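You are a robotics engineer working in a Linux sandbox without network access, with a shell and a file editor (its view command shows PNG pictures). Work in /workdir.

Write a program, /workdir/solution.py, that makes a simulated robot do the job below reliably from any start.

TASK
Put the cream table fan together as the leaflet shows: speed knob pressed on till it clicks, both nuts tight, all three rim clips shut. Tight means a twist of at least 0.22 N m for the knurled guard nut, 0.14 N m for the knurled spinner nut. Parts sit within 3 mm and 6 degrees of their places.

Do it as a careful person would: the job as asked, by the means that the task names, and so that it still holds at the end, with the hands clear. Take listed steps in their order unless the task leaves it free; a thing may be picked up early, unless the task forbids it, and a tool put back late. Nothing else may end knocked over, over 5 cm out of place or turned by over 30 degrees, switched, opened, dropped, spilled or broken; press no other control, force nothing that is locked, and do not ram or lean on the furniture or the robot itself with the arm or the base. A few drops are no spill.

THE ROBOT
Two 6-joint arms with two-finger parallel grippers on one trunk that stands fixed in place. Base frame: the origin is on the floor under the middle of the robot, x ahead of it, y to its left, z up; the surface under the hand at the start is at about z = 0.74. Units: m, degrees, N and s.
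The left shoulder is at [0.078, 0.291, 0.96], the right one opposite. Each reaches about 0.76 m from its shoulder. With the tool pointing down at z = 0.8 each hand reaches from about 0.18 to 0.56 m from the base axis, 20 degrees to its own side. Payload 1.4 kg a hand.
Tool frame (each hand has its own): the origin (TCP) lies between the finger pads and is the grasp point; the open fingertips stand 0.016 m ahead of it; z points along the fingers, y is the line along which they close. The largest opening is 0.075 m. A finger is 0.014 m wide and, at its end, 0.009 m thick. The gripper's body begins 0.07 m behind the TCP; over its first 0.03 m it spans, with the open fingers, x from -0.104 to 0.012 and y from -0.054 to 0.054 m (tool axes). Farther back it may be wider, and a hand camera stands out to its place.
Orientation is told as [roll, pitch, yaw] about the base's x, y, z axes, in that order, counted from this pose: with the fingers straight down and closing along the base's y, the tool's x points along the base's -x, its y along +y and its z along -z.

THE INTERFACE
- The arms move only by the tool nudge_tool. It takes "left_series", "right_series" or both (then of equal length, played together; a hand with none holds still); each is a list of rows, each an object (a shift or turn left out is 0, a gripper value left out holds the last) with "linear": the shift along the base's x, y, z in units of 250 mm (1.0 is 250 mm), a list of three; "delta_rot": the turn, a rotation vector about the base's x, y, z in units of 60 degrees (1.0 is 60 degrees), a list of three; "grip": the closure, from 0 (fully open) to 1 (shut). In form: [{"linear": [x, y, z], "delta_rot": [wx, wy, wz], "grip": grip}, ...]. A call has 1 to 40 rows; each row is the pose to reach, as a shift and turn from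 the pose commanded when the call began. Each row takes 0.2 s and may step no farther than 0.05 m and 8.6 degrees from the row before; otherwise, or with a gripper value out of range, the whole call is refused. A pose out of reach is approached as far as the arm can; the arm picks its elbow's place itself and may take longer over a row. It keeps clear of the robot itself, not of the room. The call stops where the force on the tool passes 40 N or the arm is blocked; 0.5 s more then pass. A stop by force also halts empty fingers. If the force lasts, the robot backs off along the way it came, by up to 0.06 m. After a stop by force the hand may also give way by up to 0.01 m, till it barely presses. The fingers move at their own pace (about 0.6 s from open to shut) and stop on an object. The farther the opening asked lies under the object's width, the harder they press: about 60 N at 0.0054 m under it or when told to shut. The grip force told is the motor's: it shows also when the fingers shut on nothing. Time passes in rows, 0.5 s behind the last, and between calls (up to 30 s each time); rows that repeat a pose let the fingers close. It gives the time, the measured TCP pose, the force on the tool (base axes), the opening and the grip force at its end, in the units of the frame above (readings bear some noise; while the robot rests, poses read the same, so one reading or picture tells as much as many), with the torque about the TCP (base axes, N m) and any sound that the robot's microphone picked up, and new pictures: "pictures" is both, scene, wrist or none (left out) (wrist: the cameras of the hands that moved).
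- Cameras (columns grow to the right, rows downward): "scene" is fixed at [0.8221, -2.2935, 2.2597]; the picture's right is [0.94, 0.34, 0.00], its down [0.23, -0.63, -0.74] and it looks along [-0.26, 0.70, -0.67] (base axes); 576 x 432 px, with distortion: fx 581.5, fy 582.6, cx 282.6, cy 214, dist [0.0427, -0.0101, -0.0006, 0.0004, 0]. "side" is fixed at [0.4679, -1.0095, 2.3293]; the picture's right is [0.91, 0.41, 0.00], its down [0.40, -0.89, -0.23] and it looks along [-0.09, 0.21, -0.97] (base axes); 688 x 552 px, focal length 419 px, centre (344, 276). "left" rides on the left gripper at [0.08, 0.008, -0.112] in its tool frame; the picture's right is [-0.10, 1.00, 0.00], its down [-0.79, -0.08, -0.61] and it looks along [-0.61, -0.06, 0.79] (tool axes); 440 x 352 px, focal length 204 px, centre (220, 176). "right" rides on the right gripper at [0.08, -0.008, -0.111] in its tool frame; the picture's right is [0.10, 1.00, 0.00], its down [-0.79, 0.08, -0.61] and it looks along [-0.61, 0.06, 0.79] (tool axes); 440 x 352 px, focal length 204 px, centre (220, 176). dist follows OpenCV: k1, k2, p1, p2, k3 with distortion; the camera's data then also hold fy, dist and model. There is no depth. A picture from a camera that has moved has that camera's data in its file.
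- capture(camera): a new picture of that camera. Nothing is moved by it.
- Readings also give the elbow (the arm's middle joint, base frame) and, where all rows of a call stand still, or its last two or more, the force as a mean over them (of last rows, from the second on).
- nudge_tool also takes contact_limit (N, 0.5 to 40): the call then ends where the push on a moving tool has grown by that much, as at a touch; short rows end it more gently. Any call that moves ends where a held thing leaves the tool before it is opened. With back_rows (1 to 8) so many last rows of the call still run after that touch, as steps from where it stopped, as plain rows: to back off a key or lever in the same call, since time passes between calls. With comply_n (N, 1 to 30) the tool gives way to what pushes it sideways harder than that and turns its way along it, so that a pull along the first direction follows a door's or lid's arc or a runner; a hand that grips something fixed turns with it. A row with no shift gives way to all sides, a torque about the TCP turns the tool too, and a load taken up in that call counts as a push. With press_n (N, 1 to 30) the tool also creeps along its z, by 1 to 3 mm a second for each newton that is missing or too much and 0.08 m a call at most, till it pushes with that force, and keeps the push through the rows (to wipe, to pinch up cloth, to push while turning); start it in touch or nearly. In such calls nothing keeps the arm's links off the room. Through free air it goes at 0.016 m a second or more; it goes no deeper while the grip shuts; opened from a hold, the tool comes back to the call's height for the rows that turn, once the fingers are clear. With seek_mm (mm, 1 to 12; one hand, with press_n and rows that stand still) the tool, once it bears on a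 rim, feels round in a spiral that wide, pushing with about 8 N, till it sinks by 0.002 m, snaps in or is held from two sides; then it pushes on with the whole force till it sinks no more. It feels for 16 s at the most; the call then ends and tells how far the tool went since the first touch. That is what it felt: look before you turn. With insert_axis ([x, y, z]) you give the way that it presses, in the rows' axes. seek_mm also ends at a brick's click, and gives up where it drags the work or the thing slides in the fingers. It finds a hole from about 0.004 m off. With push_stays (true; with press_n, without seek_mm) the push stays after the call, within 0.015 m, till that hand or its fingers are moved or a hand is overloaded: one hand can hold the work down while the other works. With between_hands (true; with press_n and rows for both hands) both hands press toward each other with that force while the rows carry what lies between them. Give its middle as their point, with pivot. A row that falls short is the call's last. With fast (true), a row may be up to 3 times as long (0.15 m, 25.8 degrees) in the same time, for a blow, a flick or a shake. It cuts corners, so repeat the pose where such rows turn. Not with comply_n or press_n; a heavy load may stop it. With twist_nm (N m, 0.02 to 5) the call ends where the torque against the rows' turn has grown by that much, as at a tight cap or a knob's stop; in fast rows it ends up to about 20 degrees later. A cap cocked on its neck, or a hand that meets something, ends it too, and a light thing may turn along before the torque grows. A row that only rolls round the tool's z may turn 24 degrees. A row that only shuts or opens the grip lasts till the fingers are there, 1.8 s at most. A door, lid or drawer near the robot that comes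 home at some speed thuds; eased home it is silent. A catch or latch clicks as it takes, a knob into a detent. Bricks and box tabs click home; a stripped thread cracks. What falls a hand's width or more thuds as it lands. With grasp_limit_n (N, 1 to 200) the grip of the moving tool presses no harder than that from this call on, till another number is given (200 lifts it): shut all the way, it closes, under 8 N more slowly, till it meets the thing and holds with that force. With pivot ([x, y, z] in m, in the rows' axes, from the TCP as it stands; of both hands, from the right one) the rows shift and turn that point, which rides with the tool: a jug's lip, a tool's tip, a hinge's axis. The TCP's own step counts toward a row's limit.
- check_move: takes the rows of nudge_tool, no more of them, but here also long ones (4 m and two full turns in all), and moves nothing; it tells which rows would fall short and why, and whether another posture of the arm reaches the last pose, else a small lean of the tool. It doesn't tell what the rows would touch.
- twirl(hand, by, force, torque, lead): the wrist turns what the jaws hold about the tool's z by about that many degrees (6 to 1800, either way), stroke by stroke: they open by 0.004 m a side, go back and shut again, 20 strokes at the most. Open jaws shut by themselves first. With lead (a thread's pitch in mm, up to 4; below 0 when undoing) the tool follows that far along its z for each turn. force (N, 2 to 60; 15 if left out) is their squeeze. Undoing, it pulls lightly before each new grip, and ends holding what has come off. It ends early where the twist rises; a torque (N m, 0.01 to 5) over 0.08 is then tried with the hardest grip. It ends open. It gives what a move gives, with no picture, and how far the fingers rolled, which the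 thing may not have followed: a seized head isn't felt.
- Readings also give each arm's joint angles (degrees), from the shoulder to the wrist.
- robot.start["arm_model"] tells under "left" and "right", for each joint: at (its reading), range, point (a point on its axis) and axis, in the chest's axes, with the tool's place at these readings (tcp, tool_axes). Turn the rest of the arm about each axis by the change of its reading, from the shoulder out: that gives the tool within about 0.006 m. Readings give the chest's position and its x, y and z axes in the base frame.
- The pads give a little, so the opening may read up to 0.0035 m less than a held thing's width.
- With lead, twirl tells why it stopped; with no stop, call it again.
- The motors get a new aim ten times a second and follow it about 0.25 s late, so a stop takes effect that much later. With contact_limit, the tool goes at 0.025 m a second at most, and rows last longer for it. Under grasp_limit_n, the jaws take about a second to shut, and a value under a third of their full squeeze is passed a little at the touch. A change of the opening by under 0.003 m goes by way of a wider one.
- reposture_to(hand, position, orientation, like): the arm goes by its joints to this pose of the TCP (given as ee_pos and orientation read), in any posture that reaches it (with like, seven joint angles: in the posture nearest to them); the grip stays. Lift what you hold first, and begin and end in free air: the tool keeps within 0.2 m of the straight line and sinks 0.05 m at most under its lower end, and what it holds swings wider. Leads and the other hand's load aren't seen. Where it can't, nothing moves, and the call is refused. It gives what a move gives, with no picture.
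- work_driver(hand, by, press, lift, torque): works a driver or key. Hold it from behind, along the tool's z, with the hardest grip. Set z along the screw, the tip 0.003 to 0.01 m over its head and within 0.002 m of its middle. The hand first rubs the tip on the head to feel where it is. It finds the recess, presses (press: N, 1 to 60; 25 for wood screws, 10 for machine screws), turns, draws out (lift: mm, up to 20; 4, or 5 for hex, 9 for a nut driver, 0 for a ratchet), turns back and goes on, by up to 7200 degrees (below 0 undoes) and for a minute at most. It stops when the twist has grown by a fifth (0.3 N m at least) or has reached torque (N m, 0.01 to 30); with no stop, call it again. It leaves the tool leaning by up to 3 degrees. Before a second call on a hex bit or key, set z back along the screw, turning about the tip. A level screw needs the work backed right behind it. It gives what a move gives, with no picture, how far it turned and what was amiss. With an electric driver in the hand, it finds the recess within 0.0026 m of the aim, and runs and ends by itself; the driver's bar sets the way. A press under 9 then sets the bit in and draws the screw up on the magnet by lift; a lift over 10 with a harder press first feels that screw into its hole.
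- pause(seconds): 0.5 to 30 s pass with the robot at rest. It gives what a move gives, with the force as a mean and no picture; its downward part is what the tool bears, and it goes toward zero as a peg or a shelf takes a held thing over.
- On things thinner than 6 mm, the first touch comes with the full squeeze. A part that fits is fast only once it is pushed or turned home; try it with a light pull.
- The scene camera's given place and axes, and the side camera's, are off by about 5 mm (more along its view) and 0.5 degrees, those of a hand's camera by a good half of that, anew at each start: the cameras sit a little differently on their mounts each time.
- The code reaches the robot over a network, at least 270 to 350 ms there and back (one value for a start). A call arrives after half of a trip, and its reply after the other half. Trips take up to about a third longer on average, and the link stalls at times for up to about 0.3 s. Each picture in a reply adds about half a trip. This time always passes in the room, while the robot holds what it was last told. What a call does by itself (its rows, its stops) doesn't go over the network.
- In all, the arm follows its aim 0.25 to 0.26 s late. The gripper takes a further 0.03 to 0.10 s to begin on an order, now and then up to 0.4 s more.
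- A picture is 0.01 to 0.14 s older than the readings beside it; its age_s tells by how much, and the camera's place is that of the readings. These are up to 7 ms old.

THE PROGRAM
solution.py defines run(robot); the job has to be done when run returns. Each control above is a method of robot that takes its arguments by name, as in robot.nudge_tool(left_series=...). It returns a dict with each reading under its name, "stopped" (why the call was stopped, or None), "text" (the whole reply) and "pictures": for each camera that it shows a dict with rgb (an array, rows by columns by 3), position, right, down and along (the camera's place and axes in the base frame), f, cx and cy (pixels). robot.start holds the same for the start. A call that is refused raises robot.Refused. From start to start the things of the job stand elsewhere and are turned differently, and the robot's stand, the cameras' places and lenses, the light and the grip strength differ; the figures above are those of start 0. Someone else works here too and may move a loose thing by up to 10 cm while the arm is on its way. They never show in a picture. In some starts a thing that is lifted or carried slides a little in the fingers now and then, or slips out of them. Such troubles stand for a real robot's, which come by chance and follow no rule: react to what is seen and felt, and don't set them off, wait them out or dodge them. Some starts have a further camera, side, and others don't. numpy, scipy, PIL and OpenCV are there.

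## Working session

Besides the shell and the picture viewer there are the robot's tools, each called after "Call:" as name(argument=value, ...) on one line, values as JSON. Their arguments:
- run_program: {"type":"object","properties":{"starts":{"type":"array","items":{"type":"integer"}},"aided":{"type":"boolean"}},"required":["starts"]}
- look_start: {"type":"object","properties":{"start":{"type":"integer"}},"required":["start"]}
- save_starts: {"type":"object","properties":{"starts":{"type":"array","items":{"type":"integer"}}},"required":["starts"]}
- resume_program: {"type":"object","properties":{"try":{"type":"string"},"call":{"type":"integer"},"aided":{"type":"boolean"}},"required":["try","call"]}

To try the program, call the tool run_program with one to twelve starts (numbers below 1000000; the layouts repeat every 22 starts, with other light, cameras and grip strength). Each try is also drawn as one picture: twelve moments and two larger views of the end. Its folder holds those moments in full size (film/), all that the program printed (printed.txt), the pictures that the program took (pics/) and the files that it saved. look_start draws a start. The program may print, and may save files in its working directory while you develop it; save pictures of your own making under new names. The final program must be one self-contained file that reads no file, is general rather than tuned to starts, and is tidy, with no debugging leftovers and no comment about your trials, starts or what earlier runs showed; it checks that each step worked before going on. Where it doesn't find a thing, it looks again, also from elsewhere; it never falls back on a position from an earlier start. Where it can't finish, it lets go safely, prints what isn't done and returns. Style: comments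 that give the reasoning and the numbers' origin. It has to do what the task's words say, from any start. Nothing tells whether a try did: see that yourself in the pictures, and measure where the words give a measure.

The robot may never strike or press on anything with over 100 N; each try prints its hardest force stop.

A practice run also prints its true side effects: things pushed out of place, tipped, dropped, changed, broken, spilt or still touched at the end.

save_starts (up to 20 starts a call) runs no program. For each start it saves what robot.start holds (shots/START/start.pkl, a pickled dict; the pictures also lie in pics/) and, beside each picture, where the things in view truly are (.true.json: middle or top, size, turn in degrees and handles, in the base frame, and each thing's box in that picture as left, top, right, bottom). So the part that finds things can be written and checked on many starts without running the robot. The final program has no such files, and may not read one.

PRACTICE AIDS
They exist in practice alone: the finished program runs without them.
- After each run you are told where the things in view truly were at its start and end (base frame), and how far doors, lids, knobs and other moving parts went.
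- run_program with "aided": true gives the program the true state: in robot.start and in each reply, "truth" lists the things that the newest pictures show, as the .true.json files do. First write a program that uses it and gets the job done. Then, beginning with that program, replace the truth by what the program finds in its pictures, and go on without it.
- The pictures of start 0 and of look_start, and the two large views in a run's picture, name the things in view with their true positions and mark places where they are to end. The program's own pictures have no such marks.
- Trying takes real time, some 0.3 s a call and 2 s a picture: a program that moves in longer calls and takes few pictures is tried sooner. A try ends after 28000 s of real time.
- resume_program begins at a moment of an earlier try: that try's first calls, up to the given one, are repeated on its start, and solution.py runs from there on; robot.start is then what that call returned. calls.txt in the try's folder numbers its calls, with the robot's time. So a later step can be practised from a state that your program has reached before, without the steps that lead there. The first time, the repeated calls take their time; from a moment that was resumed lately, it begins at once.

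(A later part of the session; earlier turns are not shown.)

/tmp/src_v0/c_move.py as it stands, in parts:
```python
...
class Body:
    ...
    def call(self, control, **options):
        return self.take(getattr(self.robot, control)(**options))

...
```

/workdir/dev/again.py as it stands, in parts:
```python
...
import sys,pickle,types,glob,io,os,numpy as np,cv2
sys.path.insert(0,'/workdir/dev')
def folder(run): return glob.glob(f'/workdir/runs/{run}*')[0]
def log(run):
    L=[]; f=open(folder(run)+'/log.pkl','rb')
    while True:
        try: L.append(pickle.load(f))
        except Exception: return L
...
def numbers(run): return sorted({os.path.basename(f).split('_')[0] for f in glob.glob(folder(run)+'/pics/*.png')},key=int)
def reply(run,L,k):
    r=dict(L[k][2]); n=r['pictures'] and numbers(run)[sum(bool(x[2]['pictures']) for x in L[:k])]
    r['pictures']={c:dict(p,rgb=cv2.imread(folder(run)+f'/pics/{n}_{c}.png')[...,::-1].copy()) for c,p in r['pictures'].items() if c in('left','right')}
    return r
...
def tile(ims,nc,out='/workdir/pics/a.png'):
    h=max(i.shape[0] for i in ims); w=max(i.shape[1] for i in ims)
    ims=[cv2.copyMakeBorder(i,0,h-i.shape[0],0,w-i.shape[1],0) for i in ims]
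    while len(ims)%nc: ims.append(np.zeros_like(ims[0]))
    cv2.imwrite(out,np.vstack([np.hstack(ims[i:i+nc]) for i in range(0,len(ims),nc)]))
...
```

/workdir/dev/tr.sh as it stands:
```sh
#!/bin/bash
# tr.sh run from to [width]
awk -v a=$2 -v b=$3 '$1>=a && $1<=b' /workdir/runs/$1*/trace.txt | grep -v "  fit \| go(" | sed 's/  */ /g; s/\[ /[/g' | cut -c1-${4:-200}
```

Call:
run_program(starts=[66,69,70,71,73,75,76,77,79,84,86,87], aided=true)

```text
start 66: the program ran to its end; ended at 1575 s after 575 calls; force stops 0; side effects: none; picture: runs/030_start66/film.png
truly, at the start (base frame, m): cream table fan middle [0.427, -0.075, 0.841], turned -42.0 degrees; rear guard middle [0.579, -0.272, 0.757], turned 65.0 degrees; blue propeller middle [0.656, -0.028, 0.753], turned -130.0 degrees; front guard middle [0.278, 0.076, 0.768], turned -47.0 degrees; speed knob middle [0.425, 0.197, 0.749], turned 43.0 degrees; knurled guard nut middle [0.489, 0.157, 0.747], turned 158.0 degrees; knurled spinner nut middle [0.571, 0.14, 0.749], turned -159.0 degrees; back rim clip middle [0.353, 0.147, 0.748], turned to 110.0 degrees (shut 0.0, open 110.0); right rim clip middle [0.302, -0.025, 0.748], turned to 110.0 degrees (shut 0.0, open 110.0); red plug middle [0.288, 0.285, 0.746], turned -45.0 degrees; left rim clip middle [0.179, 0.105, 0.748], turned to 110.0 degrees (shut 0.0, open 110.0); red test lead middle [0.181, 0.207, 0.742]; red plug middle [0.26, 0.314, 0.746], turned -45.0 degrees; yellow plug middle [0.232, 0.342, 0.746], turned -45.0 degrees; yellow test lead middle [0.124, 0.263, 0.742]; yellow plug middle [0.203, 0.37, 0.746], turned -45.0 degrees
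truly, at the end (base frame, m): cream table fan middle [0.428, -0.075, 0.841], turned -43.0 degrees; rear guard middle [0.448, -0.053, 0.907], turned 138.0 degrees; blue propeller middle [0.443, -0.052, 0.922], turned -156.0 degrees; front guard middle [0.449, -0.053, 0.949], turned -42.0 degrees; speed knob middle [0.381, -0.125, 0.773], turned 10.0 degrees; knurled guard nut middle [0.448, -0.053, 0.899], turned -134.0 degrees; knurled spinner nut middle [0.448, -0.053, 0.945], turned -94.0 degrees; yellow plug middle [0.232, 0.342, 0.746], turned -45.0 degrees; red plug middle [0.26, 0.314, 0.746], turned -45.0 degrees; yellow plug middle [0.203, 0.37, 0.746], turned -45.0 degrees; red plug middle [0.288, 0.285, 0.746], turned -45.0 degrees; yellow test lead middle [0.124, 0.263, 0.742]; red test lead middle [0.181, 0.207, 0.742]; right rim clip middle [0.478, -0.142, 0.919], turned to 0.0 degrees (shut 0.0, open 110.0); red plug middle [0.062, 0.512, 0.746], turned -45.0 degrees; red plug middle [0.034, 0.54, 0.746], turned -45.0 degrees
truly, parts that move: back rim clip turns from 0 (shut) to 110 (open) degrees: 110 at the start, -0 to 110 on the way, -0 at the end; right rim clip turns from 0 (shut) to 110 (open) degrees: 110 at the start, -0 to 110 on the way, 0 at the end; left rim clip turns from 0 (shut) to 110 (open) degrees: 110 at the start, -0 to 110 on the way, 0 at the end
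The fan is put together.
calls 575 clock 1574.5 real 1728 cpu 64

start 69: the program ran to its end; ended at 2292 s after 855 calls; force stops 0; side effects: none; picture: runs/030_start69/film.png
truly, at the start (base frame, m): cream table fan middle [0.535, -0.164, 0.841], turned -45.0 degrees; rear guard middle [0.655, -0.289, 0.757], turned -47.0 degrees; blue propeller middle [0.722, -0.064, 0.753], turned -39.0 degrees; front guard middle [0.429, -0.015, 0.768], turned -48.0 degrees; speed knob middle [0.527, 0.216, 0.749], turned 91.0 degrees; knurled guard nut middle [0.627, 0.046, 0.747], turned 55.0 degrees; knurled spinner nut middle [0.448, 0.167, 0.749], turned -102.0 degrees; black plug middle [0.189, 0.384, 0.746], turned -45.0 degrees; black plug middle [0.161, 0.413, 0.746], turned -45.0 degrees; red plug middle [0.217, 0.356, 0.746], turned -45.0 degrees; red plug middle [0.133, 0.441, 0.746], turned -45.0 degrees; red plug middle [0.246, 0.328, 0.746], turned -45.0 degrees; red plug middle [0.104, 0.469, 0.746], turned -45.0 degrees; yellow plug middle [0.274, 0.299, 0.746], turned -45.0 degrees; yellow plug middle [0.076, 0.497, 0.746], turned -45.0 degrees; yellow plug middle [0.302, 0.271, 0.746], turned -45.0 degrees
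truly, at the end (base frame, m): cream table fan middle [0.536, -0.164, 0.841], turned -45.0 degrees; rear guard middle [0.557, -0.142, 0.907], turned -45.0 degrees; blue propeller middle [0.555, -0.148, 0.922], turned -67.0 degrees; front guard middle [0.558, -0.143, 0.949], turned -45.0 degrees; speed knob middle [0.487, -0.212, 0.773], turned 26.0 degrees; knurled guard nut middle [0.557, -0.143, 0.899], turned -51.0 degrees; knurled spinner nut middle [0.557, -0.143, 0.945], turned -47.0 degrees; red plug middle [0.331, 0.243, 0.746], turned -45.0 degrees; red plug middle [0.133, 0.441, 0.746], turned -45.0 degrees; red plug middle [0.359, 0.215, 0.746], turned -45.0 degrees; red test lead middle [0.139, 0.249, 0.742]; red plug middle [0.104, 0.469, 0.746], turned -45.0 degrees; yellow test lead middle [0.195, 0.193, 0.742]; left rim clip middle [0.467, -0.118, 0.919], turned to -0.0 degrees (shut 0.0, open 110.0); yellow plug middle [0.076, 0.497, 0.746], turned -45.0 degrees; red test lead middle [0.252, 0.136, 0.742]
truly, parts that move: left rim clip turns from 0 (shut) to 110 (open) degrees: 110 at the start, -0 to 110 on the way, -0 at the end; back rim clip turns from 0 (shut) to 110 (open) degrees: 110 at the start, 109.9 to 110 on the way, 109.9 at the end; right rim clip turns from 0 (shut) to 110 (open) degrees: 110 at the start, 109.9 to 110 on the way, 109.9 at the end
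fit_knob: the speed knob is not where it was
The fan is put together.
calls 855 clock 2292.3 real 2235 cpu 110

start 70: the program ran to its end; ended at 890 s after 323 calls; force stops 0; side effects: none; picture: runs/030_start70/film.png
truly, at the start (base frame, m): cream table fan middle [0.444, -0.09, 0.841], turned -54.0 degrees; rear guard middle [0.583, -0.212, 0.757], turned -45.0 degrees; blue propeller middle [0.685, -0.045, 0.753], turned 7.0 degrees; front guard middle [0.267, 0.091, 0.768], turned -52.0 degrees; speed knob middle [0.373, 0.001, 0.749], turned -25.0 degrees; knurled guard nut middle [0.573, 0.13, 0.747], turned 111.0 degrees; knurled spinner nut middle [0.343, 0.239, 0.749], turned -63.0 degrees; back rim clip middle [0.349, 0.154, 0.748], turned to 110.0 degrees (shut 0.0, open 110.0); red plug middle [0.288, 0.285, 0.746], turned -45.0 degrees; left rim clip middle [0.171, 0.13, 0.748], turned to 110.0 degrees (shut 0.0, open 110.0); red test lead middle [0.181, 0.207, 0.742]; right rim clip middle [0.281, -0.011, 0.748], turned to 110.0 degrees (shut 0.0, open 110.0); red plug middle [0.26, 0.314, 0.746], turned -45.0 degrees; yellow plug middle [0.232, 0.342, 0.746], turned -45.0 degrees; yellow test lead middle [0.124, 0.263, 0.742]; yellow plug middle [0.203, 0.37, 0.746], turned -45.0 degrees
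truly, at the end (base frame, m): cream table fan middle [0.444, -0.09, 0.841], turned -54.0 degrees; rear guard middle [0.468, -0.072, 0.907], turned -52.0 degrees; blue propeller middle [0.685, -0.045, 0.753], turned 7.0 degrees; front guard middle [0.267, 0.091, 0.768], turned -52.0 degrees; speed knob middle [0.389, -0.13, 0.773], turned 11.0 degrees; knurled guard nut middle [0.468, -0.072, 0.899], turned 58.0 degrees; knurled spinner nut middle [0.343, 0.239, 0.749], turned -63.0 degrees; yellow plug middle [0.232, 0.342, 0.746], turned -45.0 degrees; yellow plug middle [0.203, 0.37, 0.746], turned -45.0 degrees; red plug middle [0.26, 0.314, 0.746], turned -45.0 degrees; red plug middle [0.175, 0.398, 0.746], turned -45.0 degrees; red plug middle [0.288, 0.285, 0.746], turned -45.0 degrees; red plug middle [0.147, 0.427, 0.746], turned -45.0 degrees; yellow test lead middle [0.124, 0.263, 0.742]; red test lead middle [0.181, 0.207, 0.742]; back rim clip middle [0.349, 0.154, 0.748], turned to 110.0 degrees (shut 0.0, open 110.0)
truly, parts that move: back rim clip turns from 0 (shut) to 110 (open) degrees: 110 at the start, 110 to 110 on the way, 110 at the end; left rim clip turns from 0 (shut) to 110 (open) degrees: 110 at the start, 110 to 110 on the way, 110 at the end; right rim clip turns from 0 (shut) to 110 (open) degrees: 110 at the start, 110 to 110 on the way, 110 at the end
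fit_guard_nut: the guard nut is not on its thread
ended early: lost
calls 323 clock 885.1 real 1004 cpu 42

start 71: the program ran to its end; ended at 1687 s after 627 calls; force stops 0; side effects: none; picture: runs/030_start71/film.png
truly, at the start (base frame, m): cream table fan middle [0.403, -0.046, 0.841], turned -37.0 degrees; rear guard middle [0.536, -0.188, 0.757], turned -43.0 degrees; blue propeller middle [0.656, -0.016, 0.753], turned 5.0 degrees; front guard middle [0.273, 0.092, 0.768], turned -45.0 degrees; speed knob middle [0.502, 0.069, 0.749], turned 143.0 degrees; knurled guard nut middle [0.483, 0.151, 0.747], turned 109.0 degrees; knurled spinner nut middle [0.434, 0.2, 0.749], turned 2.0 degrees; right rim clip middle [0.299, -0.008, 0.748], turned to 110.0 degrees (shut 0.0, open 110.0); yellow plug middle [0.168, 0.405, 0.746], turned -45.0 degrees; yellow plug middle [0.196, 0.377, 0.746], turned -45.0 degrees; red plug middle [0.14, 0.434, 0.746], turned -45.0 degrees; red plug middle [0.225, 0.349, 0.746], turned -45.0 degrees; red plug middle [0.253, 0.321, 0.746], turned -45.0 degrees; red plug middle [0.027, 0.547, 0.746], turned -45.0 degrees; left rim clip middle [0.173, 0.119, 0.748], turned to 110.0 degrees (shut 0.0, open 110.0); yellow test lead middle [0.089, 0.299, 0.742]
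truly, at the end (base frame, m): cream table fan middle [0.403, -0.045, 0.841], turned -37.0 degrees; rear guard middle [0.42, -0.021, 0.907], turned -36.0 degrees; blue propeller middle [0.421, -0.026, 0.922], turned -38.0 degrees; front guard middle [0.421, -0.021, 0.949], turned -38.0 degrees; speed knob middle [0.362, -0.099, 0.773], turned -155.0 degrees; knurled guard nut middle [0.421, -0.021, 0.899], turned 92.0 degrees; knurled spinner nut middle [0.421, -0.021, 0.945], turned 49.0 degrees; red plug middle [0.225, 0.349, 0.746], turned -45.0 degrees; yellow plug middle [0.196, 0.377, 0.746], turned -45.0 degrees; red plug middle [0.253, 0.321, 0.746], turned -45.0 degrees; yellow plug middle [0.168, 0.405, 0.746], turned -45.0 degrees; red plug middle [0.14, 0.434, 0.746], turned -45.0 degrees; red test lead middle [0.146, 0.242, 0.742]; yellow test lead middle [0.089, 0.299, 0.742]; right rim clip middle [0.456, -0.108, 0.919], turned to 0.0 degrees (shut 0.0, open 110.0); red plug middle [0.027, 0.547, 0.746], turned -45.0 degrees
truly, parts that move: right rim clip turns from 0 (shut) to 110 (open) degrees: 110 at the start, -0 to 110 on the way, 0 at the end; left rim clip turns from 0 (shut) to 110 (open) degrees: 110 at the start, -0 to 110 on the way, -0 at the end; back rim clip turns from 0 (shut) to 110 (open) degrees: 110 at the start, -0 to 110 on the way, 0 at the end
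The fan is put together.
calls 627 clock 1686.8 real 1740 cpu 81

start 73: the program ran to its end; ended at 1755 s after 651 calls; force stops 0; side effects: none; picture: runs/030_start73/film.png
truly, at the start (base frame, m): cream table fan middle [0.459, -0.078, 0.841], turned -37.0 degrees; rear guard middle [0.587, -0.223, 0.757], turned -46.0 degrees; blue propeller middle [0.721, -0.076, 0.753], turned 130.0 degrees; front guard middle [0.291, 0.068, 0.768], turned -46.0 degrees; speed knob middle [0.477, 0.153, 0.749], turned -134.0 degrees; knurled guard nut middle [0.411, 0.185, 0.747], turned 28.0 degrees; knurled spinner nut middle [0.306, 0.243, 0.749], turned -139.0 degrees; red plug middle [0.175, 0.398, 0.746], turned -45.0 degrees; red plug middle [0.147, 0.427, 0.746], turned -45.0 degrees; yellow plug middle [0.203, 0.37, 0.746], turned -45.0 degrees; black plug middle [0.119, 0.455, 0.746], turned -45.0 degrees; yellow plug middle [0.232, 0.342, 0.746], turned -45.0 degrees; black plug middle [0.09, 0.483, 0.746], turned -45.0 degrees; red plug middle [0.26, 0.314, 0.746], turned -45.0 degrees; red plug middle [0.062, 0.512, 0.746], turned -45.0 degrees; red plug middle [0.288, 0.285, 0.746], turned -45.0 degrees
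truly, at the end (base frame, m): cream table fan middle [0.46, -0.078, 0.841], turned -38.0 degrees; rear guard middle [0.478, -0.055, 0.907], turned -36.0 degrees; blue propeller middle [0.48, -0.059, 0.922], turned -34.0 degrees; front guard middle [0.479, -0.055, 0.949], turned -159.0 degrees; speed knob middle [0.418, -0.132, 0.773], turned -142.0 degrees; knurled guard nut middle [0.478, -0.055, 0.899], turned 60.0 degrees; knurled spinner nut middle [0.478, -0.055, 0.945], turned -63.0 degrees; black plug middle [0.119, 0.455, 0.746], turned -45.0 degrees; black plug middle [0.09, 0.483, 0.746], turned -45.0 degrees; yellow test lead middle [0.124, 0.263, 0.742]; back rim clip middle [0.517, -0.151, 0.929], turned to 109.9 degrees (shut 0.0, open 110.0); red test lead middle [0.181, 0.207, 0.742]; red plug middle [0.062, 0.512, 0.746], turned -45.0 degrees; black test lead middle [0.011, 0.376, 0.742]; red plug middle [0.034, 0.54, 0.746], turned -45.0 degrees; red test lead middle [-0.045, 0.433, 0.742]
truly, parts that move: back rim clip turns from 0 (shut) to 110 (open) degrees: 110 at the start, 109.9 to 110 on the way, 109.9 at the end; right rim clip turns from 0 (shut) to 110 (open) degrees: 110 at the start, -0 to 110 on the way, -0 at the end; left rim clip turns from 0 (shut) to 110 (open) degrees: 110 at the start, -0 to 110 on the way, 0 at the end
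The fan is put together.
calls 651 clock 1755.0 real 1917 cpu 72

start 75: the program ran to its end; ended at 2106 s after 812 calls; force stops 0; side effects: none; picture: runs/030_start75/film.png
truly, at the start (base frame, m): cream table fan middle [0.472, -0.11, 0.841], turned -48.0 degrees; rear guard middle [0.616, -0.252, 0.757], turned -47.0 degrees; blue propeller middle [0.736, -0.099, 0.753], turned 19.0 degrees; front guard middle [0.354, 0.04, 0.768], turned -37.0 degrees; speed knob middle [0.641, 0.082, 0.749], turned -30.0 degrees; knurled guard nut middle [0.471, 0.143, 0.747], turned -168.0 degrees; knurled spinner nut middle [0.509, 0.221, 0.749], turned -82.0 degrees; red plug middle [0.182, 0.391, 0.746], turned -45.0 degrees; red plug middle [0.21, 0.363, 0.746], turned -45.0 degrees; yellow plug middle [0.239, 0.335, 0.746], turned -45.0 degrees; yellow plug middle [0.267, 0.306, 0.746], turned -45.0 degrees; red plug middle [0.295, 0.278, 0.746], turned -45.0 degrees; red plug middle [0.324, 0.25, 0.746], turned -45.0 degrees; red test lead middle [0.104, 0.284, 0.742]; yellow test lead middle [0.16, 0.228, 0.742]; red test lead middle [0.217, 0.171, 0.742]
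truly, at the end (base frame, m): cream table fan middle [0.472, -0.11, 0.841], turned -49.0 degrees; rear guard middle [0.494, -0.09, 0.907], turned -48.0 degrees; blue propeller middle [0.496, -0.095, 0.922], turned -35.0 degrees; front guard middle [0.493, -0.091, 0.949], turned -48.0 degrees; speed knob middle [0.42, -0.155, 0.773], turned -49.0 degrees; knurled guard nut middle [0.494, -0.09, 0.899], turned 175.0 degrees; knurled spinner nut middle [0.494, -0.09, 0.945], turned -134.0 degrees; right rim clip middle [0.514, -0.192, 0.929], turned to 109.9 degrees (shut 0.0, open 110.0); yellow test lead middle [0.16, 0.228, 0.742]; red test lead middle [0.217, 0.171, 0.742]; left rim clip middle [0.403, -0.061, 0.919], turned to 0.7 degrees (shut 0.0, open 110.0)
truly, parts that move: back rim clip turns from 0 (shut) to 110 (open) degrees: 110 at the start, 109.9 to 110 on the way, 109.9 at the end; left rim clip turns from 0 (shut) to 110 (open) degrees: 110 at the start, -0 to 110 on the way, 0.7 at the end; right rim clip turns from 0 (shut) to 110 (open) degrees: 110 at the start, 109.9 to 110 on the way, 109.9 at the end
fit_propeller: the propeller is not where it was
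shut_clips: the front guard stays turned off its place
The fan is put together.
calls 812 clock 2106.0 real 2063 cpu 108

start 76: the program ran to its end; ended at 627 s after 253 calls; force stops 0; side effects: none; picture: runs/030_start76/film.png
truly, at the start (base frame, m): cream table fan middle [0.504, -0.042, 0.841], turned 140.0 degrees; rear guard middle [0.64, -0.206, 0.757], turned 116.0 degrees; blue propeller middle [0.726, 0.003, 0.753], turned -46.0 degrees; front guard middle [0.317, 0.11, 0.768], turned -40.0 degrees; speed knob middle [0.399, 0.264, 0.749], turned 145.0 degrees; knurled guard nut middle [0.592, 0.076, 0.747], turned -34.0 degrees; knurled spinner nut middle [0.482, 0.169, 0.749], turned 146.0 degrees; left rim clip middle [0.215, 0.128, 0.748], turned to 110.0 degrees (shut 0.0, open 110.0); back rim clip middle [0.383, 0.188, 0.748], turned to 110.0 degrees (shut 0.0, open 110.0); red test lead middle [0.217, 0.242, 0.742]; red plug middle [0.323, 0.321, 0.746], turned -45.0 degrees; right rim clip middle [0.352, 0.012, 0.748], turned to 110.0 degrees (shut 0.0, open 110.0); red plug middle [0.295, 0.349, 0.746], turned -45.0 degrees; yellow test lead middle [0.16, 0.299, 0.742]; yellow plug middle [0.267, 0.377, 0.746], turned -45.0 degrees; yellow plug middle [0.239, 0.406, 0.746], turned -45.0 degrees
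truly, at the end (base frame, m): cream table fan middle [0.504, -0.042, 0.841], turned 140.0 degrees; rear guard middle [0.64, -0.206, 0.757], turned 116.0 degrees; blue propeller middle [0.726, 0.003, 0.753], turned -46.0 degrees; front guard middle [0.317, 0.11, 0.768], turned -40.0 degrees; speed knob middle [0.392, 0.276, 0.749], turned 146.0 degrees; knurled guard nut middle [0.592, 0.076, 0.747], turned -34.0 degrees; knurled spinner nut middle [0.482, 0.169, 0.749], turned 146.0 degrees; yellow plug middle [0.267, 0.377, 0.746], turned -45.0 degrees; red plug middle [0.295, 0.349, 0.746], turned -45.0 degrees; red plug middle [0.323, 0.321, 0.746], turned -45.0 degrees; yellow test lead middle [0.16, 0.299, 0.742]; red test lead middle [0.217, 0.242, 0.742]; back rim clip middle [0.383, 0.188, 0.748], turned to 110.0 degrees (shut 0.0, open 110.0); red plug middle [0.097, 0.547, 0.746], turned -45.0 degrees; red plug middle [0.069, 0.575, 0.746], turned -45.0 degrees; red test lead middle [-0.01, 0.468, 0.742]
truly, parts that move: left rim clip turns from 0 (shut) to 110 (open) degrees: 110 at the start, 110 to 110 on the way, 110 at the end; back rim clip turns from 0 (shut) to 110 (open) degrees: 110 at the start, 110 to 110 on the way, 110 at the end; right rim clip turns from 0 (shut) to 110 (open) degrees: 110 at the start, 110 to 110 on the way, 110 at the end
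fit_knob: the speed knob does not go on
fit_knob: the speed knob is not where it was
fit_knob: the fingers do not get round the speed knob
fit_knob: the fingers do not get round the speed knob
fit_knob: the fingers do not get round the speed knob
Giving up: the fingers do not get round the speed knob. Not done: the speed knob, the rear guard, the guard nut, the propeller, the spinner nut, the front guard, the rim clips.
calls 253 clock 626.8 real 607 cpu 51

start 77: the program ran to its end; ended at 209 s after 94 calls; force stops 0; side effects: none; picture: runs/030_start77/film.png
truly, at the start (base frame, m): cream table fan middle [0.444, -0.081, 0.841], turned -41.0 degrees; rear guard middle [0.566, -0.218, 0.757], turned -51.0 degrees; blue propeller middle [0.691, -0.051, 0.753], turned 5.0 degrees; front guard middle [0.296, 0.089, 0.768], turned -33.0 degrees; speed knob middle [0.354, 0.268, 0.749], turned -145.0 degrees; knurled guard nut middle [0.547, 0.166, 0.747], turned 8.0 degrees; knurled spinner nut middle [0.508, 0.114, 0.749], turned -47.0 degrees; red plug middle [0.175, 0.398, 0.746], turned -45.0 degrees; red plug middle [0.147, 0.427, 0.746], turned -45.0 degrees; yellow plug middle [0.203, 0.37, 0.746], turned -45.0 degrees; yellow plug middle [0.232, 0.342, 0.746], turned -45.0 degrees; red plug middle [0.26, 0.314, 0.746], turned -45.0 degrees; red plug middle [0.288, 0.285, 0.746], turned -45.0 degrees; yellow test lead middle [0.124, 0.263, 0.742]; red test lead middle [0.181, 0.207, 0.742]; back rim clip middle [0.352, 0.176, 0.748], turned to 110.0 degrees (shut 0.0, open 110.0)
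truly, at the end (base frame, m): cream table fan middle [0.444, -0.081, 0.841], turned -41.0 degrees; rear guard middle [0.566, -0.218, 0.757], turned -51.0 degrees; blue propeller middle [0.691, -0.051, 0.753], turned 5.0 degrees; front guard middle [0.296, 0.089, 0.768], turned -33.0 degrees; speed knob middle [0.4, -0.133, 0.774], turned -106.0 degrees; knurled guard nut middle [0.547, 0.166, 0.747], turned 8.0 degrees; knurled spinner nut middle [0.508, 0.114, 0.749], turned -47.0 degrees; right rim clip middle [0.343, -0.003, 0.748], turned to 110.0 degrees (shut 0.0, open 110.0); left rim clip middle [0.193, 0.095, 0.748], turned to 110.0 degrees (shut 0.0, open 110.0); red test lead middle [0.181, 0.207, 0.742]; yellow test lead middle [0.124, 0.263, 0.742]
truly, parts that move: back rim clip turns from 0 (shut) to 110 (open) degrees: 110 at the start, 110 to 110 on the way, 110 at the end; left rim clip turns from 0 (shut) to 110 (open) degrees: 110 at the start, 110 to 110 on the way, 110 at the end; right rim clip turns from 0 (shut) to 110 (open) degrees: 110 at the start, 110 to 110 on the way, 110 at the end
fit_knob: the left hand finds no free way to [0.26 0.38 1.03]
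fit_knob: the left hand finds no free way to [0.26 0.38 1.03]
fit_knob: the left hand finds no free way to [0.26 0.38 1.03]
fit_knob: the left hand finds no free way to [0.26 0.38 1.03]
fit_knob: the left hand finds no free way to [0.26 0.38 1.03]
Giving up: the left hand finds no free way to [0.26 0.38 1.03]. Not done: the speed knob, the rear guard, the guard nut, the propeller, the spinner nut, the front guard, the rim clips.
Clearing the hands: the left hand finds no free way to [0.26 0.38 1.03]
Clearing the hands: the left hand finds no free way to [0.26 0.38 1.03]
Clearing the hands: the left hand finds no free way to [0.26 0.38 1.03]
calls 94 clock 202.7 real 225 cpu 23

start 79: the program ran to its end; ended at 283 s after 109 calls; force stops 3, the hardest at 50 N; side effects: none; picture: runs/030_start79/film.png
truly, at the start (base frame, m): cream table fan middle [0.513, -0.152, 0.841], turned -34.0 degrees; rear guard middle [0.648, -0.304, 0.757], turned -47.0 degrees; blue propeller middle [0.698, -0.062, 0.753], turned 138.0 degrees; front guard middle [0.41, 0.076, 0.768], turned -44.0 degrees; speed knob middle [0.496, 0.239, 0.749], turned -139.0 degrees; knurled guard nut middle [0.607, 0.013, 0.747], turned -55.0 degrees; knurled spinner nut middle [0.579, 0.125, 0.749], turned -149.0 degrees; black plug middle [0.189, 0.384, 0.746], turned -45.0 degrees; red plug middle [0.217, 0.356, 0.746], turned -45.0 degrees; black plug middle [0.161, 0.413, 0.746], turned -45.0 degrees; red plug middle [0.246, 0.328, 0.746], turned -45.0 degrees; yellow plug middle [0.274, 0.299, 0.746], turned -45.0 degrees; yellow plug middle [0.302, 0.271, 0.746], turned -45.0 degrees; red plug middle [0.331, 0.243, 0.746], turned -45.0 degrees; red test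 lead middle [0.139, 0.249, 0.742]; red plug middle [0.359, 0.214, 0.746], turned -45.0 degrees
truly, at the end (base frame, m): cream table fan middle [0.513, -0.152, 0.841], turned -34.0 degrees; rear guard middle [0.648, -0.304, 0.757], turned -47.0 degrees; blue propeller middle [0.698, -0.062, 0.753], turned 138.0 degrees; front guard middle [0.41, 0.076, 0.768], turned -44.0 degrees; speed knob middle [0.497, 0.239, 0.749], turned -139.0 degrees; knurled guard nut middle [0.607, 0.013, 0.747], turned -55.0 degrees; knurled spinner nut middle [0.579, 0.125, 0.749], turned -149.0 degrees; red plug middle [0.246, 0.328, 0.746], turned -45.0 degrees; red plug middle [0.217, 0.356, 0.746], turned -45.0 degrees; yellow plug middle [0.274, 0.299, 0.746], turned -45.0 degrees; black plug middle [0.189, 0.384, 0.746], turned -45.0 degrees; yellow plug middle [0.302, 0.271, 0.746], turned -45.0 degrees; black plug middle [0.161, 0.413, 0.746], turned -45.0 degrees; red plug middle [0.331, 0.243, 0.746], turned -45.0 degrees; red plug middle [0.359, 0.214, 0.746], turned -45.0 degrees; red test lead middle [0.139, 0.249, 0.742]
truly, parts that move: left rim clip turns from 0 (shut) to 110 (open) degrees: 110 at the start, 110 to 110 on the way, 110 at the end; back rim clip turns from 0 (shut) to 110 (open) degrees: 110 at the start, 110 to 110 on the way, 110 at the end; right rim clip turns from 0 (shut) to 110 (open) degrees: 110 at the start, 110 to 110 on the way, 110 at the end
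fit_knob: the fingers do not get round the speed knob
fit_knob: the left hand was stopped in row 12 (left hand): the force on the tool passed its limit at 43 N (the readings are from after the stop); the commanded pose is now the measured one
fit_knob: the left hand was stopped in row 3 (left hand): the force on the tool passed its limit at 40 N (the readings are from after the stop); the commanded pose is now the measured one
fit_knob: the fingers do not get round the speed knob
fit_knob: the left hand was stopped in row 11 (left hand): the force on the tool passed its limit at 50 N (the readings are from after the stop); the commanded pose is now the measured one
Giving up: the left hand was stopped in row 11 (left hand): the force on the tool passed its limit at 50 N (the readings are from after the stop); the commanded pose is now the measured one. Not done: the speed knob, the rear guard, the guard nut, the propeller, the spinner nut, the front guard, the rim clips.
calls 109 clock 283.1 real 262 cpu 31

start 84: the program ran to its end; ended at 1898 s after 705 calls; force stops 0; side effects: none; picture: runs/030_start84/film.png
truly, at the start (base frame, m): cream table fan middle [0.514, -0.169, 0.841], turned -41.0 degrees; rear guard middle [0.653, -0.283, 0.757], turned -45.0 degrees; blue propeller middle [0.762, -0.122, 0.753], turned 5.0 degrees; front guard middle [0.379, -0.024, 0.768], turned -39.0 degrees; speed knob middle [0.612, 0.017, 0.749], turned 176.0 degrees; knurled guard nut middle [0.534, 0.145, 0.747], turned 175.0 degrees; knurled spinner nut middle [0.532, 0.036, 0.749], turned 40.0 degrees; red plug middle [0.217, 0.356, 0.746], turned -45.0 degrees; black plug middle [0.189, 0.384, 0.746], turned -45.0 degrees; red plug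 middle [0.246, 0.328, 0.746], turned -45.0 degrees; black plug middle [0.161, 0.413, 0.746], turned -45.0 degrees; right rim clip middle [0.416, -0.12, 0.748], turned to 110.0 degrees (shut 0.0, open 110.0); yellow plug middle [0.274, 0.299, 0.746], turned -45.0 degrees; left rim clip middle [0.276, -0.007, 0.748], turned to 110.0 degrees (shut 0.0, open 110.0); yellow plug middle [0.302, 0.271, 0.746], turned -45.0 degrees; red plug middle [0.331, 0.243, 0.746], turned -45.0 degrees
truly, at the end (base frame, m): cream table fan middle [0.514, -0.168, 0.841], turned -41.0 degrees; rear guard middle [0.533, -0.146, 0.907], turned -41.0 degrees; blue propeller middle [0.534, -0.151, 0.922], turned -47.0 degrees; front guard middle [0.533, -0.145, 0.949], turned -40.0 degrees; speed knob middle [0.469, -0.22, 0.773], turned 164.0 degrees; knurled guard nut middle [0.534, -0.146, 0.899], turned 119.0 degrees; knurled spinner nut middle [0.534, -0.146, 0.945], turned 179.0 degrees; red plug middle [0.217, 0.356, 0.746], turned -45.0 degrees; red plug middle [0.246, 0.328, 0.746], turned -45.0 degrees; black plug middle [0.189, 0.384, 0.746], turned -45.0 degrees; yellow plug middle [0.274, 0.299, 0.746], turned -45.0 degrees; black plug middle [0.161, 0.413, 0.746], turned -45.0 degrees; yellow plug middle [0.302, 0.271, 0.746], turned -45.0 degrees; red plug middle [0.331, 0.243, 0.746], turned -45.0 degrees; left rim clip middle [0.44, -0.128, 0.919], turned to 0.0 degrees (shut 0.0, open 110.0); red plug middle [0.359, 0.214, 0.746], turned -45.0 degrees
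truly, parts that move: right rim clip turns from 0 (shut) to 110 (open) degrees: 110 at the start, -0 to 110 on the way, 0 at the end; left rim clip turns from 0 (shut) to 110 (open) degrees: 110 at the start, -0 to 110 on the way, 0 at the end; back rim clip turns from 0 (shut) to 110 (open) degrees: 110 at the start, -0 to 110 on the way, 0 at the end
fit_knob: the speed knob does not sit on its place
fit_rear_guard: the right hand cannot reach [ 0.718 -0.064  0.777]
fit_rear_guard: the rear guard is not where it was
The fan is put together.
calls 705 clock 1898.2 real 1850 cpu 85

start 86: the program ran to its end; ended at 400 s after 164 calls; force stops 0; side effects: none; picture: runs/030_start86/film.png
truly, at the start (base frame, m): cream table fan middle [0.484, -0.139, 0.841], turned -39.0 degrees; rear guard middle [0.61, -0.28, 0.757], turned -139.0 degrees; blue propeller middle [0.727, -0.087, 0.753], turned 5.0 degrees; front guard middle [0.376, 0.093, 0.768], turned -45.0 degrees; speed knob middle [0.492, 0.198, 0.749], turned -55.0 degrees; knurled guard nut middle [0.64, 0.049, 0.747], turned -178.0 degrees; knurled spinner nut middle [0.532, 0.018, 0.749], turned -76.0 degrees; red plug middle [0.182, 0.391, 0.746], turned -45.0 degrees; red plug middle [0.21, 0.363, 0.746], turned -45.0 degrees; yellow plug middle [0.239, 0.335, 0.746], turned -45.0 degrees; yellow plug middle [0.267, 0.306, 0.746], turned -45.0 degrees; red plug middle [0.295, 0.278, 0.746], turned -45.0 degrees; red plug middle [0.324, 0.25, 0.746], turned -45.0 degrees; red test lead middle [0.104, 0.284, 0.742]; yellow test lead middle [0.16, 0.228, 0.742]; red test lead middle [0.217, 0.171, 0.742]
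truly, at the end (base frame, m): cream table fan middle [0.484, -0.139, 0.841], turned -39.0 degrees; rear guard middle [0.61, -0.28, 0.757], turned -139.0 degrees; blue propeller middle [0.727, -0.087, 0.753], turned 5.0 degrees; front guard middle [0.376, 0.093, 0.768], turned -45.0 degrees; speed knob middle [0.492, 0.198, 0.749], turned -55.0 degrees; knurled guard nut middle [0.64, 0.049, 0.747], turned -178.0 degrees; knurled spinner nut middle [0.532, 0.018, 0.749], turned -76.0 degrees; red plug middle [0.21, 0.363, 0.746], turned -45.0 degrees; yellow plug middle [0.239, 0.335, 0.746], turned -45.0 degrees; red plug middle [0.182, 0.391, 0.746], turned -45.0 degrees; yellow plug middle [0.267, 0.306, 0.746], turned -45.0 degrees; black plug middle [0.154, 0.42, 0.746], turned -45.0 degrees; red plug middle [0.295, 0.278, 0.746], turned -45.0 degrees; red plug middle [0.324, 0.25, 0.746], turned -45.0 degrees; red test lead middle [0.104, 0.284, 0.742]; yellow test lead middle [0.16, 0.228, 0.742]
truly, parts that move: left rim clip turns from 0 (shut) to 110 (open) degrees: 110 at the start, 110 to 110 on the way, 110 at the end; back rim clip turns from 0 (shut) to 110 (open) degrees: 110 at the start, 110 to 110 on the way, 110 at the end; right rim clip turns from 0 (shut) to 110 (open) degrees: 110 at the start, 110 to 110 on the way, 110 at the end
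Giving up: not found: fan, rear guard. Not done: the speed knob, the rear guard, the guard nut, the propeller, the spinner nut, the front guard, the rim clips.
calls 164 clock 369.6 real 401 cpu 83

start 87: the program ran to its end; ended at 550 s after 225 calls; force stops 1, the hardest at 40 N; side effects: none; picture: runs/030_start87/film.png
truly, at the start (base frame, m): cream table fan middle [0.506, -0.032, 0.841], turned 138.0 degrees; rear guard middle [0.583, -0.212, 0.757], turned -45.0 degrees; blue propeller middle [0.731, -0.108, 0.753], turned 43.0 degrees; front guard middle [0.304, 0.08, 0.768], turned -36.0 degrees; speed knob middle [0.423, 0.303, 0.749], turned 68.0 degrees; knurled guard nut middle [0.508, 0.162, 0.747], turned -115.0 degrees; knurled spinner nut middle [0.43, 0.214, 0.749], turned 138.0 degrees; back rim clip middle [0.365, 0.163, 0.748], turned to 110.0 degrees (shut 0.0, open 110.0); red plug middle [0.288, 0.285, 0.746], turned -45.0 degrees; left rim clip middle [0.201, 0.09, 0.748], turned to 110.0 degrees (shut 0.0, open 110.0); red test lead middle [0.181, 0.207, 0.742]; red plug middle [0.26, 0.314, 0.746], turned -45.0 degrees; yellow plug middle [0.232, 0.342, 0.746], turned -45.0 degrees; right rim clip middle [0.346, -0.015, 0.748], turned to 110.0 degrees (shut 0.0, open 110.0); yellow test lead middle [0.124, 0.263, 0.742]; yellow plug middle [0.203, 0.37, 0.746], turned -45.0 degrees
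truly, at the end (base frame, m): cream table fan middle [0.506, -0.032, 0.841], turned 138.0 degrees; rear guard middle [0.583, -0.212, 0.757], turned -45.0 degrees; blue propeller middle [0.731, -0.108, 0.753], turned 43.0 degrees; front guard middle [0.304, 0.08, 0.768], turned -36.0 degrees; speed knob middle [0.43, 0.3, 0.749], turned 69.0 degrees; knurled guard nut middle [0.508, 0.162, 0.747], turned -115.0 degrees; knurled spinner nut middle [0.43, 0.214, 0.749], turned 138.0 degrees; back rim clip middle [0.365, 0.163, 0.748], turned to 110.0 degrees (shut 0.0, open 110.0); red plug middle [0.288, 0.285, 0.746], turned -45.0 degrees; red plug middle [0.26, 0.314, 0.746], turned -45.0 degrees; yellow plug middle [0.232, 0.342, 0.746], turned -45.0 degrees; red test lead middle [0.181, 0.207, 0.742]; left rim clip middle [0.201, 0.09, 0.748], turned to 110.0 degrees (shut 0.0, open 110.0); yellow test lead middle [0.124, 0.263, 0.742]; leaflet middle [0.703, 0.217, 0.872], turned -46.0 degrees; red test lead middle [-0.045, 0.433, 0.742]
truly, parts that move: back rim clip turns from 0 (shut) to 110 (open) degrees: 110 at the start, 110 to 110 on the way, 110 at the end; left rim clip turns from 0 (shut) to 110 (open) degrees: 110 at the start, 110 to 110 on the way, 110 at the end; right rim clip turns from 0 (shut) to 110 (open) degrees: 110 at the start, 110 to 110 on the way, 110 at the end
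fit_knob: the left hand was stopped in row 16 (left hand): the force on the tool passed its limit at 40 N (the readings are from after the stop); the commanded pose is now the measured one
fit_knob: the fingers do not get round the speed knob
fit_knob: the speed knob is not where it was
fit_knob: the fingers do not get round the speed knob
ended early: lost
calls 225 clock 549.3 real 484 cpu 56
```

```bash
cd /workdir; tail -25 /tmp/mem.log | cut -c1-100 | awk 'NR%4==1'; dev/tr.sh 030_start79 0 75 220 | tail -50
```

```text
17:00:06 Mem:            3987         326        3608          13         269        3660 root      
17:08:06 Mem:            3987        2335        1443          13         431        1651 agent     
17:16:06 Mem:            3987        1742        2183          13         286        2245 agent     
17:24:06 Mem:            3987        1408        2535          13         269        2578 agent     
17:32:06 Mem:            3987        1156        2765          13         292        2830 agent     
 0 0 take_stock()
 55 116 locate(fan,(v,v,v,v,v,v,v)) -> True [521.2 -130. 739.9] y-34.5 t0.0 
 55 116 locate(front guard,(v,v,v,v,v,v,v)) -> True [402.4 73.4 740.6] y75.5 t0.0 
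 55 116 locate(propeller,(v,v,v,v,v,v,v)) -> True [690.9 -70.6 739.2] y24.0 t0.0 
 55 116 locate(rear guard,(v,v,v,v,v,v,v)) -> True [639.5 -307.4 738.8] y132.6 t0.0 
 55 116 locate(guard nut,(v,v,v,v,v,v,v)) -> True [599.1 10.5 740.3] y-0.0 t0.0 
 55 116 locate(speed knob,(v,v,v,v,v,v,v)) -> True [488.8 236.6 741.3] y0.0 t0.0 
 55 116 locate(spinner nut,(v,v,v,v,v,v,v)) -> True [570.8 122.9 739.6] y-0.0 t0.0 
 55 116 refit(fan,(v,v,v,v,v,v,v),(0.002,0.002,0,0,0,2),(2,1.5)) -> True [521.6 -130.2 740. ] y-34.3 t0.0 
 55 116 refit(front guard,(v,v,v,v,v,v,v),(0.002,0.002,0,0,0,2),(2,1.5)) -> True [403. 72.9 740. ] y75.4 t0.0 
 55 116 refit(propeller,(v,v,v,v,v,v,v),(0.002,0.002,0,0,0,2),(2,1.5)) -> True [691.2 -71.2 740. ] y24.0 t0.0 
 55 116 refit(rear guard,(v,v,v,v,v,v,v),(0.002,0.002,0,0,0,2),(2,1.5)) -> True [640. -307.9 740. ] y132.8 t0.0 
 55 116 refit(guard nut,(v,v,v,v,v,v,v),(0.002,0.002,0,0,0,2),(2,1.5)) -> True [600. 9.9 740. ] y-0.0 t0.0 
 55 116 refit(speed knob,(v,v,v,v,v,v,v),(0.002,0.002,0,0,0,2),(2,1.5)) -> True [489.7 236.2 740. ] y0.0 t0.0 
 55 116 refit(spinner nut,(v,v,v,v,v,v,v),(0.002,0.002,0,0,0,2),(2,1.5)) -> True [570.9 122.2 740. ] y-0.0 t0.0 
 55 116 frame -0.31 [-7.3 -0.9 -0. ]
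 55 116 fan [521.6 -130.2 740. ] y-34.3 t0.0 err[-0.2 0.7 0. ] y0.1 tt0
 55 116 front guard [403. 72.9 740. ] y75.4 t0.0 err[-0.1 0.1 -0. ] y-0.3 tt0
 55 116 propeller [691.2 -71.2 740. ] y24.0 t0.0 err[0.9 -4.5 -0. ] y0.3 tt0
 55 116 rear guard [640. -307.9 740. ] y132.8 t0.0 err[0.9 0.5 -0. ] y0.1 tt0
 55 116 guard nut [600. 9.9 740. ] y-0.0 t0.0 err[0.2 1.2 0. ] tt0
 55 116 speed knob [489.7 236.2 740. ] y0.0 t0.0 err[-0.3 0.8 0. ] tt0
 55 116 spinner nut [570.9 122.2 740. ] y-0.0 t0.0 err[-1.4 1.2 -0. ] tt0
 55 116 = -> None clutter 162 cpu16
 55 116 fit_knob()
 55 116 put_on(speed knob,[0. -0.098 0.024],None,0.03,0.009,0.003)
 55 116 fetch(speed knob,{},None)
 55 116 relay(speed knob,f,right)
 55 116 pick(speed knob,Plan(1.82 left row4 way8 turn280))
 56 135 grip(left,0.0506,30) -> {} w51.5 F0.1 
 59 140 refit(speed knob,(v),(0.004,0.004,0.001,0,0,3),(8,6,4,3,2,1.5)) -> True [488.7 236.3 740. ] y0.0 t0.0 err[-1.2 1. -0. ] tt0 
 59 140 confirm(speed knob,(v)) -> None [488.7 236.3 740. ] y0.0 t0.0 err[-1.2 1. -0. ] tt0 
 61 143 refit(speed knob,(v),(0.002,0.002,0.001,0,0,3),(8,6,4,3,2,1.5)) -> True [488.7 235.5 739.7] y0.0 t0.0 err[-1.3 0.1 -0.3] tt0 
 61 143 confirm(speed knob,(v),0.002) -> None [488.7 235.5 739.7] y0.0 t0.0 err[-1.3 0.1 -0.3] tt0 
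 64 154 settle(left,[0.488 0.234 0.76 ],.) -> 0.01181 
 64 154 XX pick the fingers do not get round the speed knob
 64 154 XX relay the fingers do not get round the speed knob
 64 154 XX fetch the fingers do not get round the speed knob
 64 154 XX put_on the fingers do not get round the speed knob
 64 154 XX fit_knob the fingers do not get round the speed knob
 65 154 TRUTH speed knob fresh [0.496, 0.239, 0.749] z [0.74, 0.758] yaw -139.0 tilt 0 from fan [-232.7 284.6 9. ]
 65 154 clear_hands()
 67 160 find_again(speed knob)
 68 164 watch(left,[0.489 0.235 0.74 ],f,(0.25,0.31),(speed knob)) -> True 
 70 170 watch(left,[0.489 0.235 0.74 ],f,(0.25,0.31),(speed knob)) -> True 
 73 181 watch(right,[0.489 0.235 0.74 ],f,(0.25,0.31),(speed knob)) -> True 
 75 186 watch(right,[0.489 0.235 0.74 ],f,(0.25,0.31),(speed knob)) -> True 
```

View /workdir/runs/030_start79/film.png

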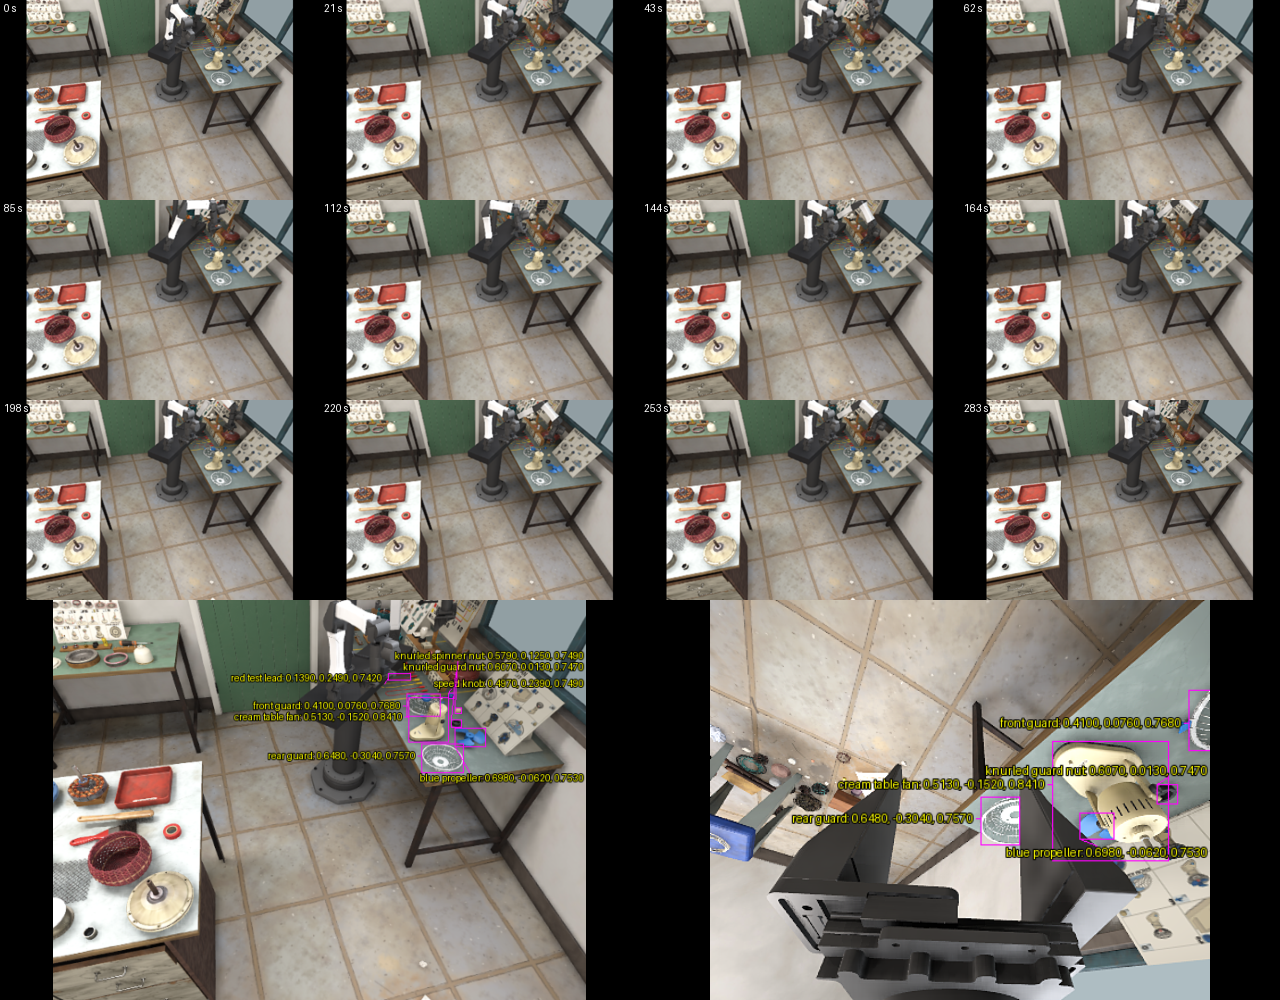

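```bash
cd /workdir; cat > dev/pic.py <<'E'
"pic.py ncol scale run:call[:hand] ...: tiles the pictures of calls (turned upright) into pics/a.png"
import sys; sys.path.insert(0,'/workdir/dev')
from again import *
ims=[]
Ls={}
for a in sys.argv[3:]:
    run,n=a.split(':')[:2]; n=int(n); L=Ls.setdefault(run,None) or log(run); Ls[run]=L
    k=numbers(run)[sum(bool(x[2]['pictures']) for x in L[:n])]
    for c in L[n][2]['pictures']:
        if len(a.split(':'))>2 and c!=a.split(':')[2]: continue
        im=cv2.imread(folder(run)+f'/pics/{k}_{c}.png')
        if c in('left','right'): im=im[::-1,::-1]
        im=cv2.resize(im,None,fx=float(sys.argv[2]),fy=float(sys.argv[2]),interpolation=cv2.INTER_CUBIC)
        cv2.putText(im,a,(4,14),0,0.45,(0,255,255),1); ims.append(im)
tile(ims,int(sys.argv[1]))
E
for r in 79 76 87; do grep "XX pick\|!!\|confirm\|pick(\|settle" runs/030_start$r/trace.txt | cut -c1-170 | head -14; echo; done; python3 dev/pic.py 3 1 030_start79:59 030_start79:61 030_start79:68 030_start79:70 030_start79:73 030_start79:75
```

```text
  55   116         pick(speed knob,Plan(1.82 left row4 way8 turn280))
  59   140           confirm(speed knob,(v)) -> None [488.7 236.3 740. ] y0.0 t0.0 err[-1.2  1.  -0. ] tt0 
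  61   143           confirm(speed knob,(v),0.002) -> None [488.7 235.5 739.7] y0.0 t0.0 err[-1.3  0.1 -0.3] tt0 
  64   154           settle(left,[0.488 0.234 0.76 ],.) -> 0.01181  
  64   154         XX pick the fingers do not get round the speed knob
  77   192         pick(speed knob,Plan(1.82 left row4 way31 turn50))
  78   198           !! left stopped in row 12 (left hand): the force on the tool passed its limit at 43 N (the readings are from after the stop); the commanded pose is n
  78   198         XX pick the left hand was stopped in row 12 (left hand): the force on the tool passed its limit at 43 N (the readings are from after the stop); the com
  80   201   !! left None | stops so far: 1, the hardest at 43 N F [0.6, -0.5, -0.8] T [0.0, -0.03, 0.0]
  80   201         pick(speed knob,Plan(1.82 left row4 way2 turn340))
  81   206           !! left None | stops so far: 1, the hardest at 43 N F [-16.3, 1.2, 33.2] T [1.11, 0.08, 0.61]
  82   208           !! left stopped in row 3 (left hand): the force on the tool passed its limit at 40 N (the readings are from after the stop); the commanded pose is no
  82   208         XX pick the left hand was stopped in row 3 (left hand): the force on the tool passed its limit at 40 N (the readings are from after the stop); the comm
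  84   211   !! left None | stops so far: 2, the hardest at 43 N F [0.1, -0.1, 0.3] T [0.02, -0.05, 0.02]

  55   111       pick(speed knob,Plan(1.53 left row8 way2 turn100))
  59   135         confirm(speed knob,(v)) -> None [393.9 263.9 740.3] y0.0 t0.0 err[4.8 0.3 0.3] tt0 
  61   138         confirm(speed knob,(v),0.002) -> None [394.8 264.  741.8] y0.0 t0.0 err[5.7 0.4 1.8] tt0 
  62   142         settle(left,[0.388 0.262 0.762],.) -> 0.0009341  
  68   156       !! right None | right hand out of reach, approached as far as the arm can: row 16 (row 16: the arm would meet the other arm; short by 0.007 m and 2.0 deg
  71   159       !! left None | left hand out of reach, approached as far as the arm can: row 2 (row 2: the arm would meet the other arm; short by 0.005 m and 0.0 degrees
  72   160       !! left None | left hand out of reach, approached as far as the arm can: row 2 (row 2: the arm would meet the other arm; short by 0.005 m and 0.0 degrees
  73   161       !! left None | left hand out of reach, approached as far as the arm can: row 2 (row 2: the arm would meet the other arm; short by 0.004 m and 0.0 degrees
  73   161       settle(left,[0.537 0.011 0.814],.) -> 0.005859  
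  74   163       !! left None | left hand out of reach, approached as far as the arm can: row 4 (row 4: the arm would meet the other arm; short by 0.007 m and 0.0 degrees
  79   174         settle(left,[0.537 0.011 0.796],.) -> 0.01092  
  84   185         settle(left,[0.537 0.011 0.796],.) -> 0.01206  
  89   196         settle(left,[0.537 0.011 0.797],.) -> 0.01009  
  94   207         settle(left,[0.537 0.011 0.797],.) -> 0.0117  

  55   113       pick(speed knob,Plan(1.34 left row9 way28 turn210))
  58   136         !! left stopped in row 16 (left hand): the force on the tool passed its limit at 40 N (the readings are from after the stop); the commanded pose is now
  58   136       XX pick the left hand was stopped in row 16 (left hand): the force on the tool passed its limit at 40 N (the readings are from after the stop); the comma
  60   141   !! left None | stops so far: 1, the hardest at 40 N F [-0.2, 0.2, -0.1] T [0.0, -0.04, 0.01]
  60   141       pick(speed knob,Plan(1.34 left row9 way4 turn90))
  61   144         !! left None | stops so far: 1, the hardest at 40 N F [-0.2, -0.4, 0.7] T [0.01, 0.0, -0.03]
  62   146         !! left None | stops so far: 1, the hardest at 40 N F [-0.4, -0.9, 1.4] T [0.03, 0.0, -0.04]
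  63   146         confirm(speed knob,(v)) -> None [416.6 290.2 740.9] y-0.0 t0.0 err[2.3 0.5 0.9] tt0 
  64   149         !! left None | stops so far: 1, the hardest at 40 N F [0.2, -0.4, 0.5] T [0.01, 0.01, -0.04]
  65   149         confirm(speed knob,(v),0.002) -> None [416.  289.4 741.3] y-0.0 t0.0 err[1.8 0.6 1.3] tt0 
  66   153         !! left None | stops so far: 1, the hardest at 40 N F [0.3, -0.7, 1.3] T [-0.02, 0.01, -0.01]
  67   156         !! left None | stops so far: 1, the hardest at 40 N F [-0.8, 0.6, 2.4] T [-0.04, -0.02, -0.03]
  68   159         !! left None | stops so far: 1, the hardest at 40 N F [0.0, 0.6, 0.5] T [-0.01, 0.0, -0.04]
  68   159         settle(left,[0.41  0.284 0.761],.) -> 0.005124  
```

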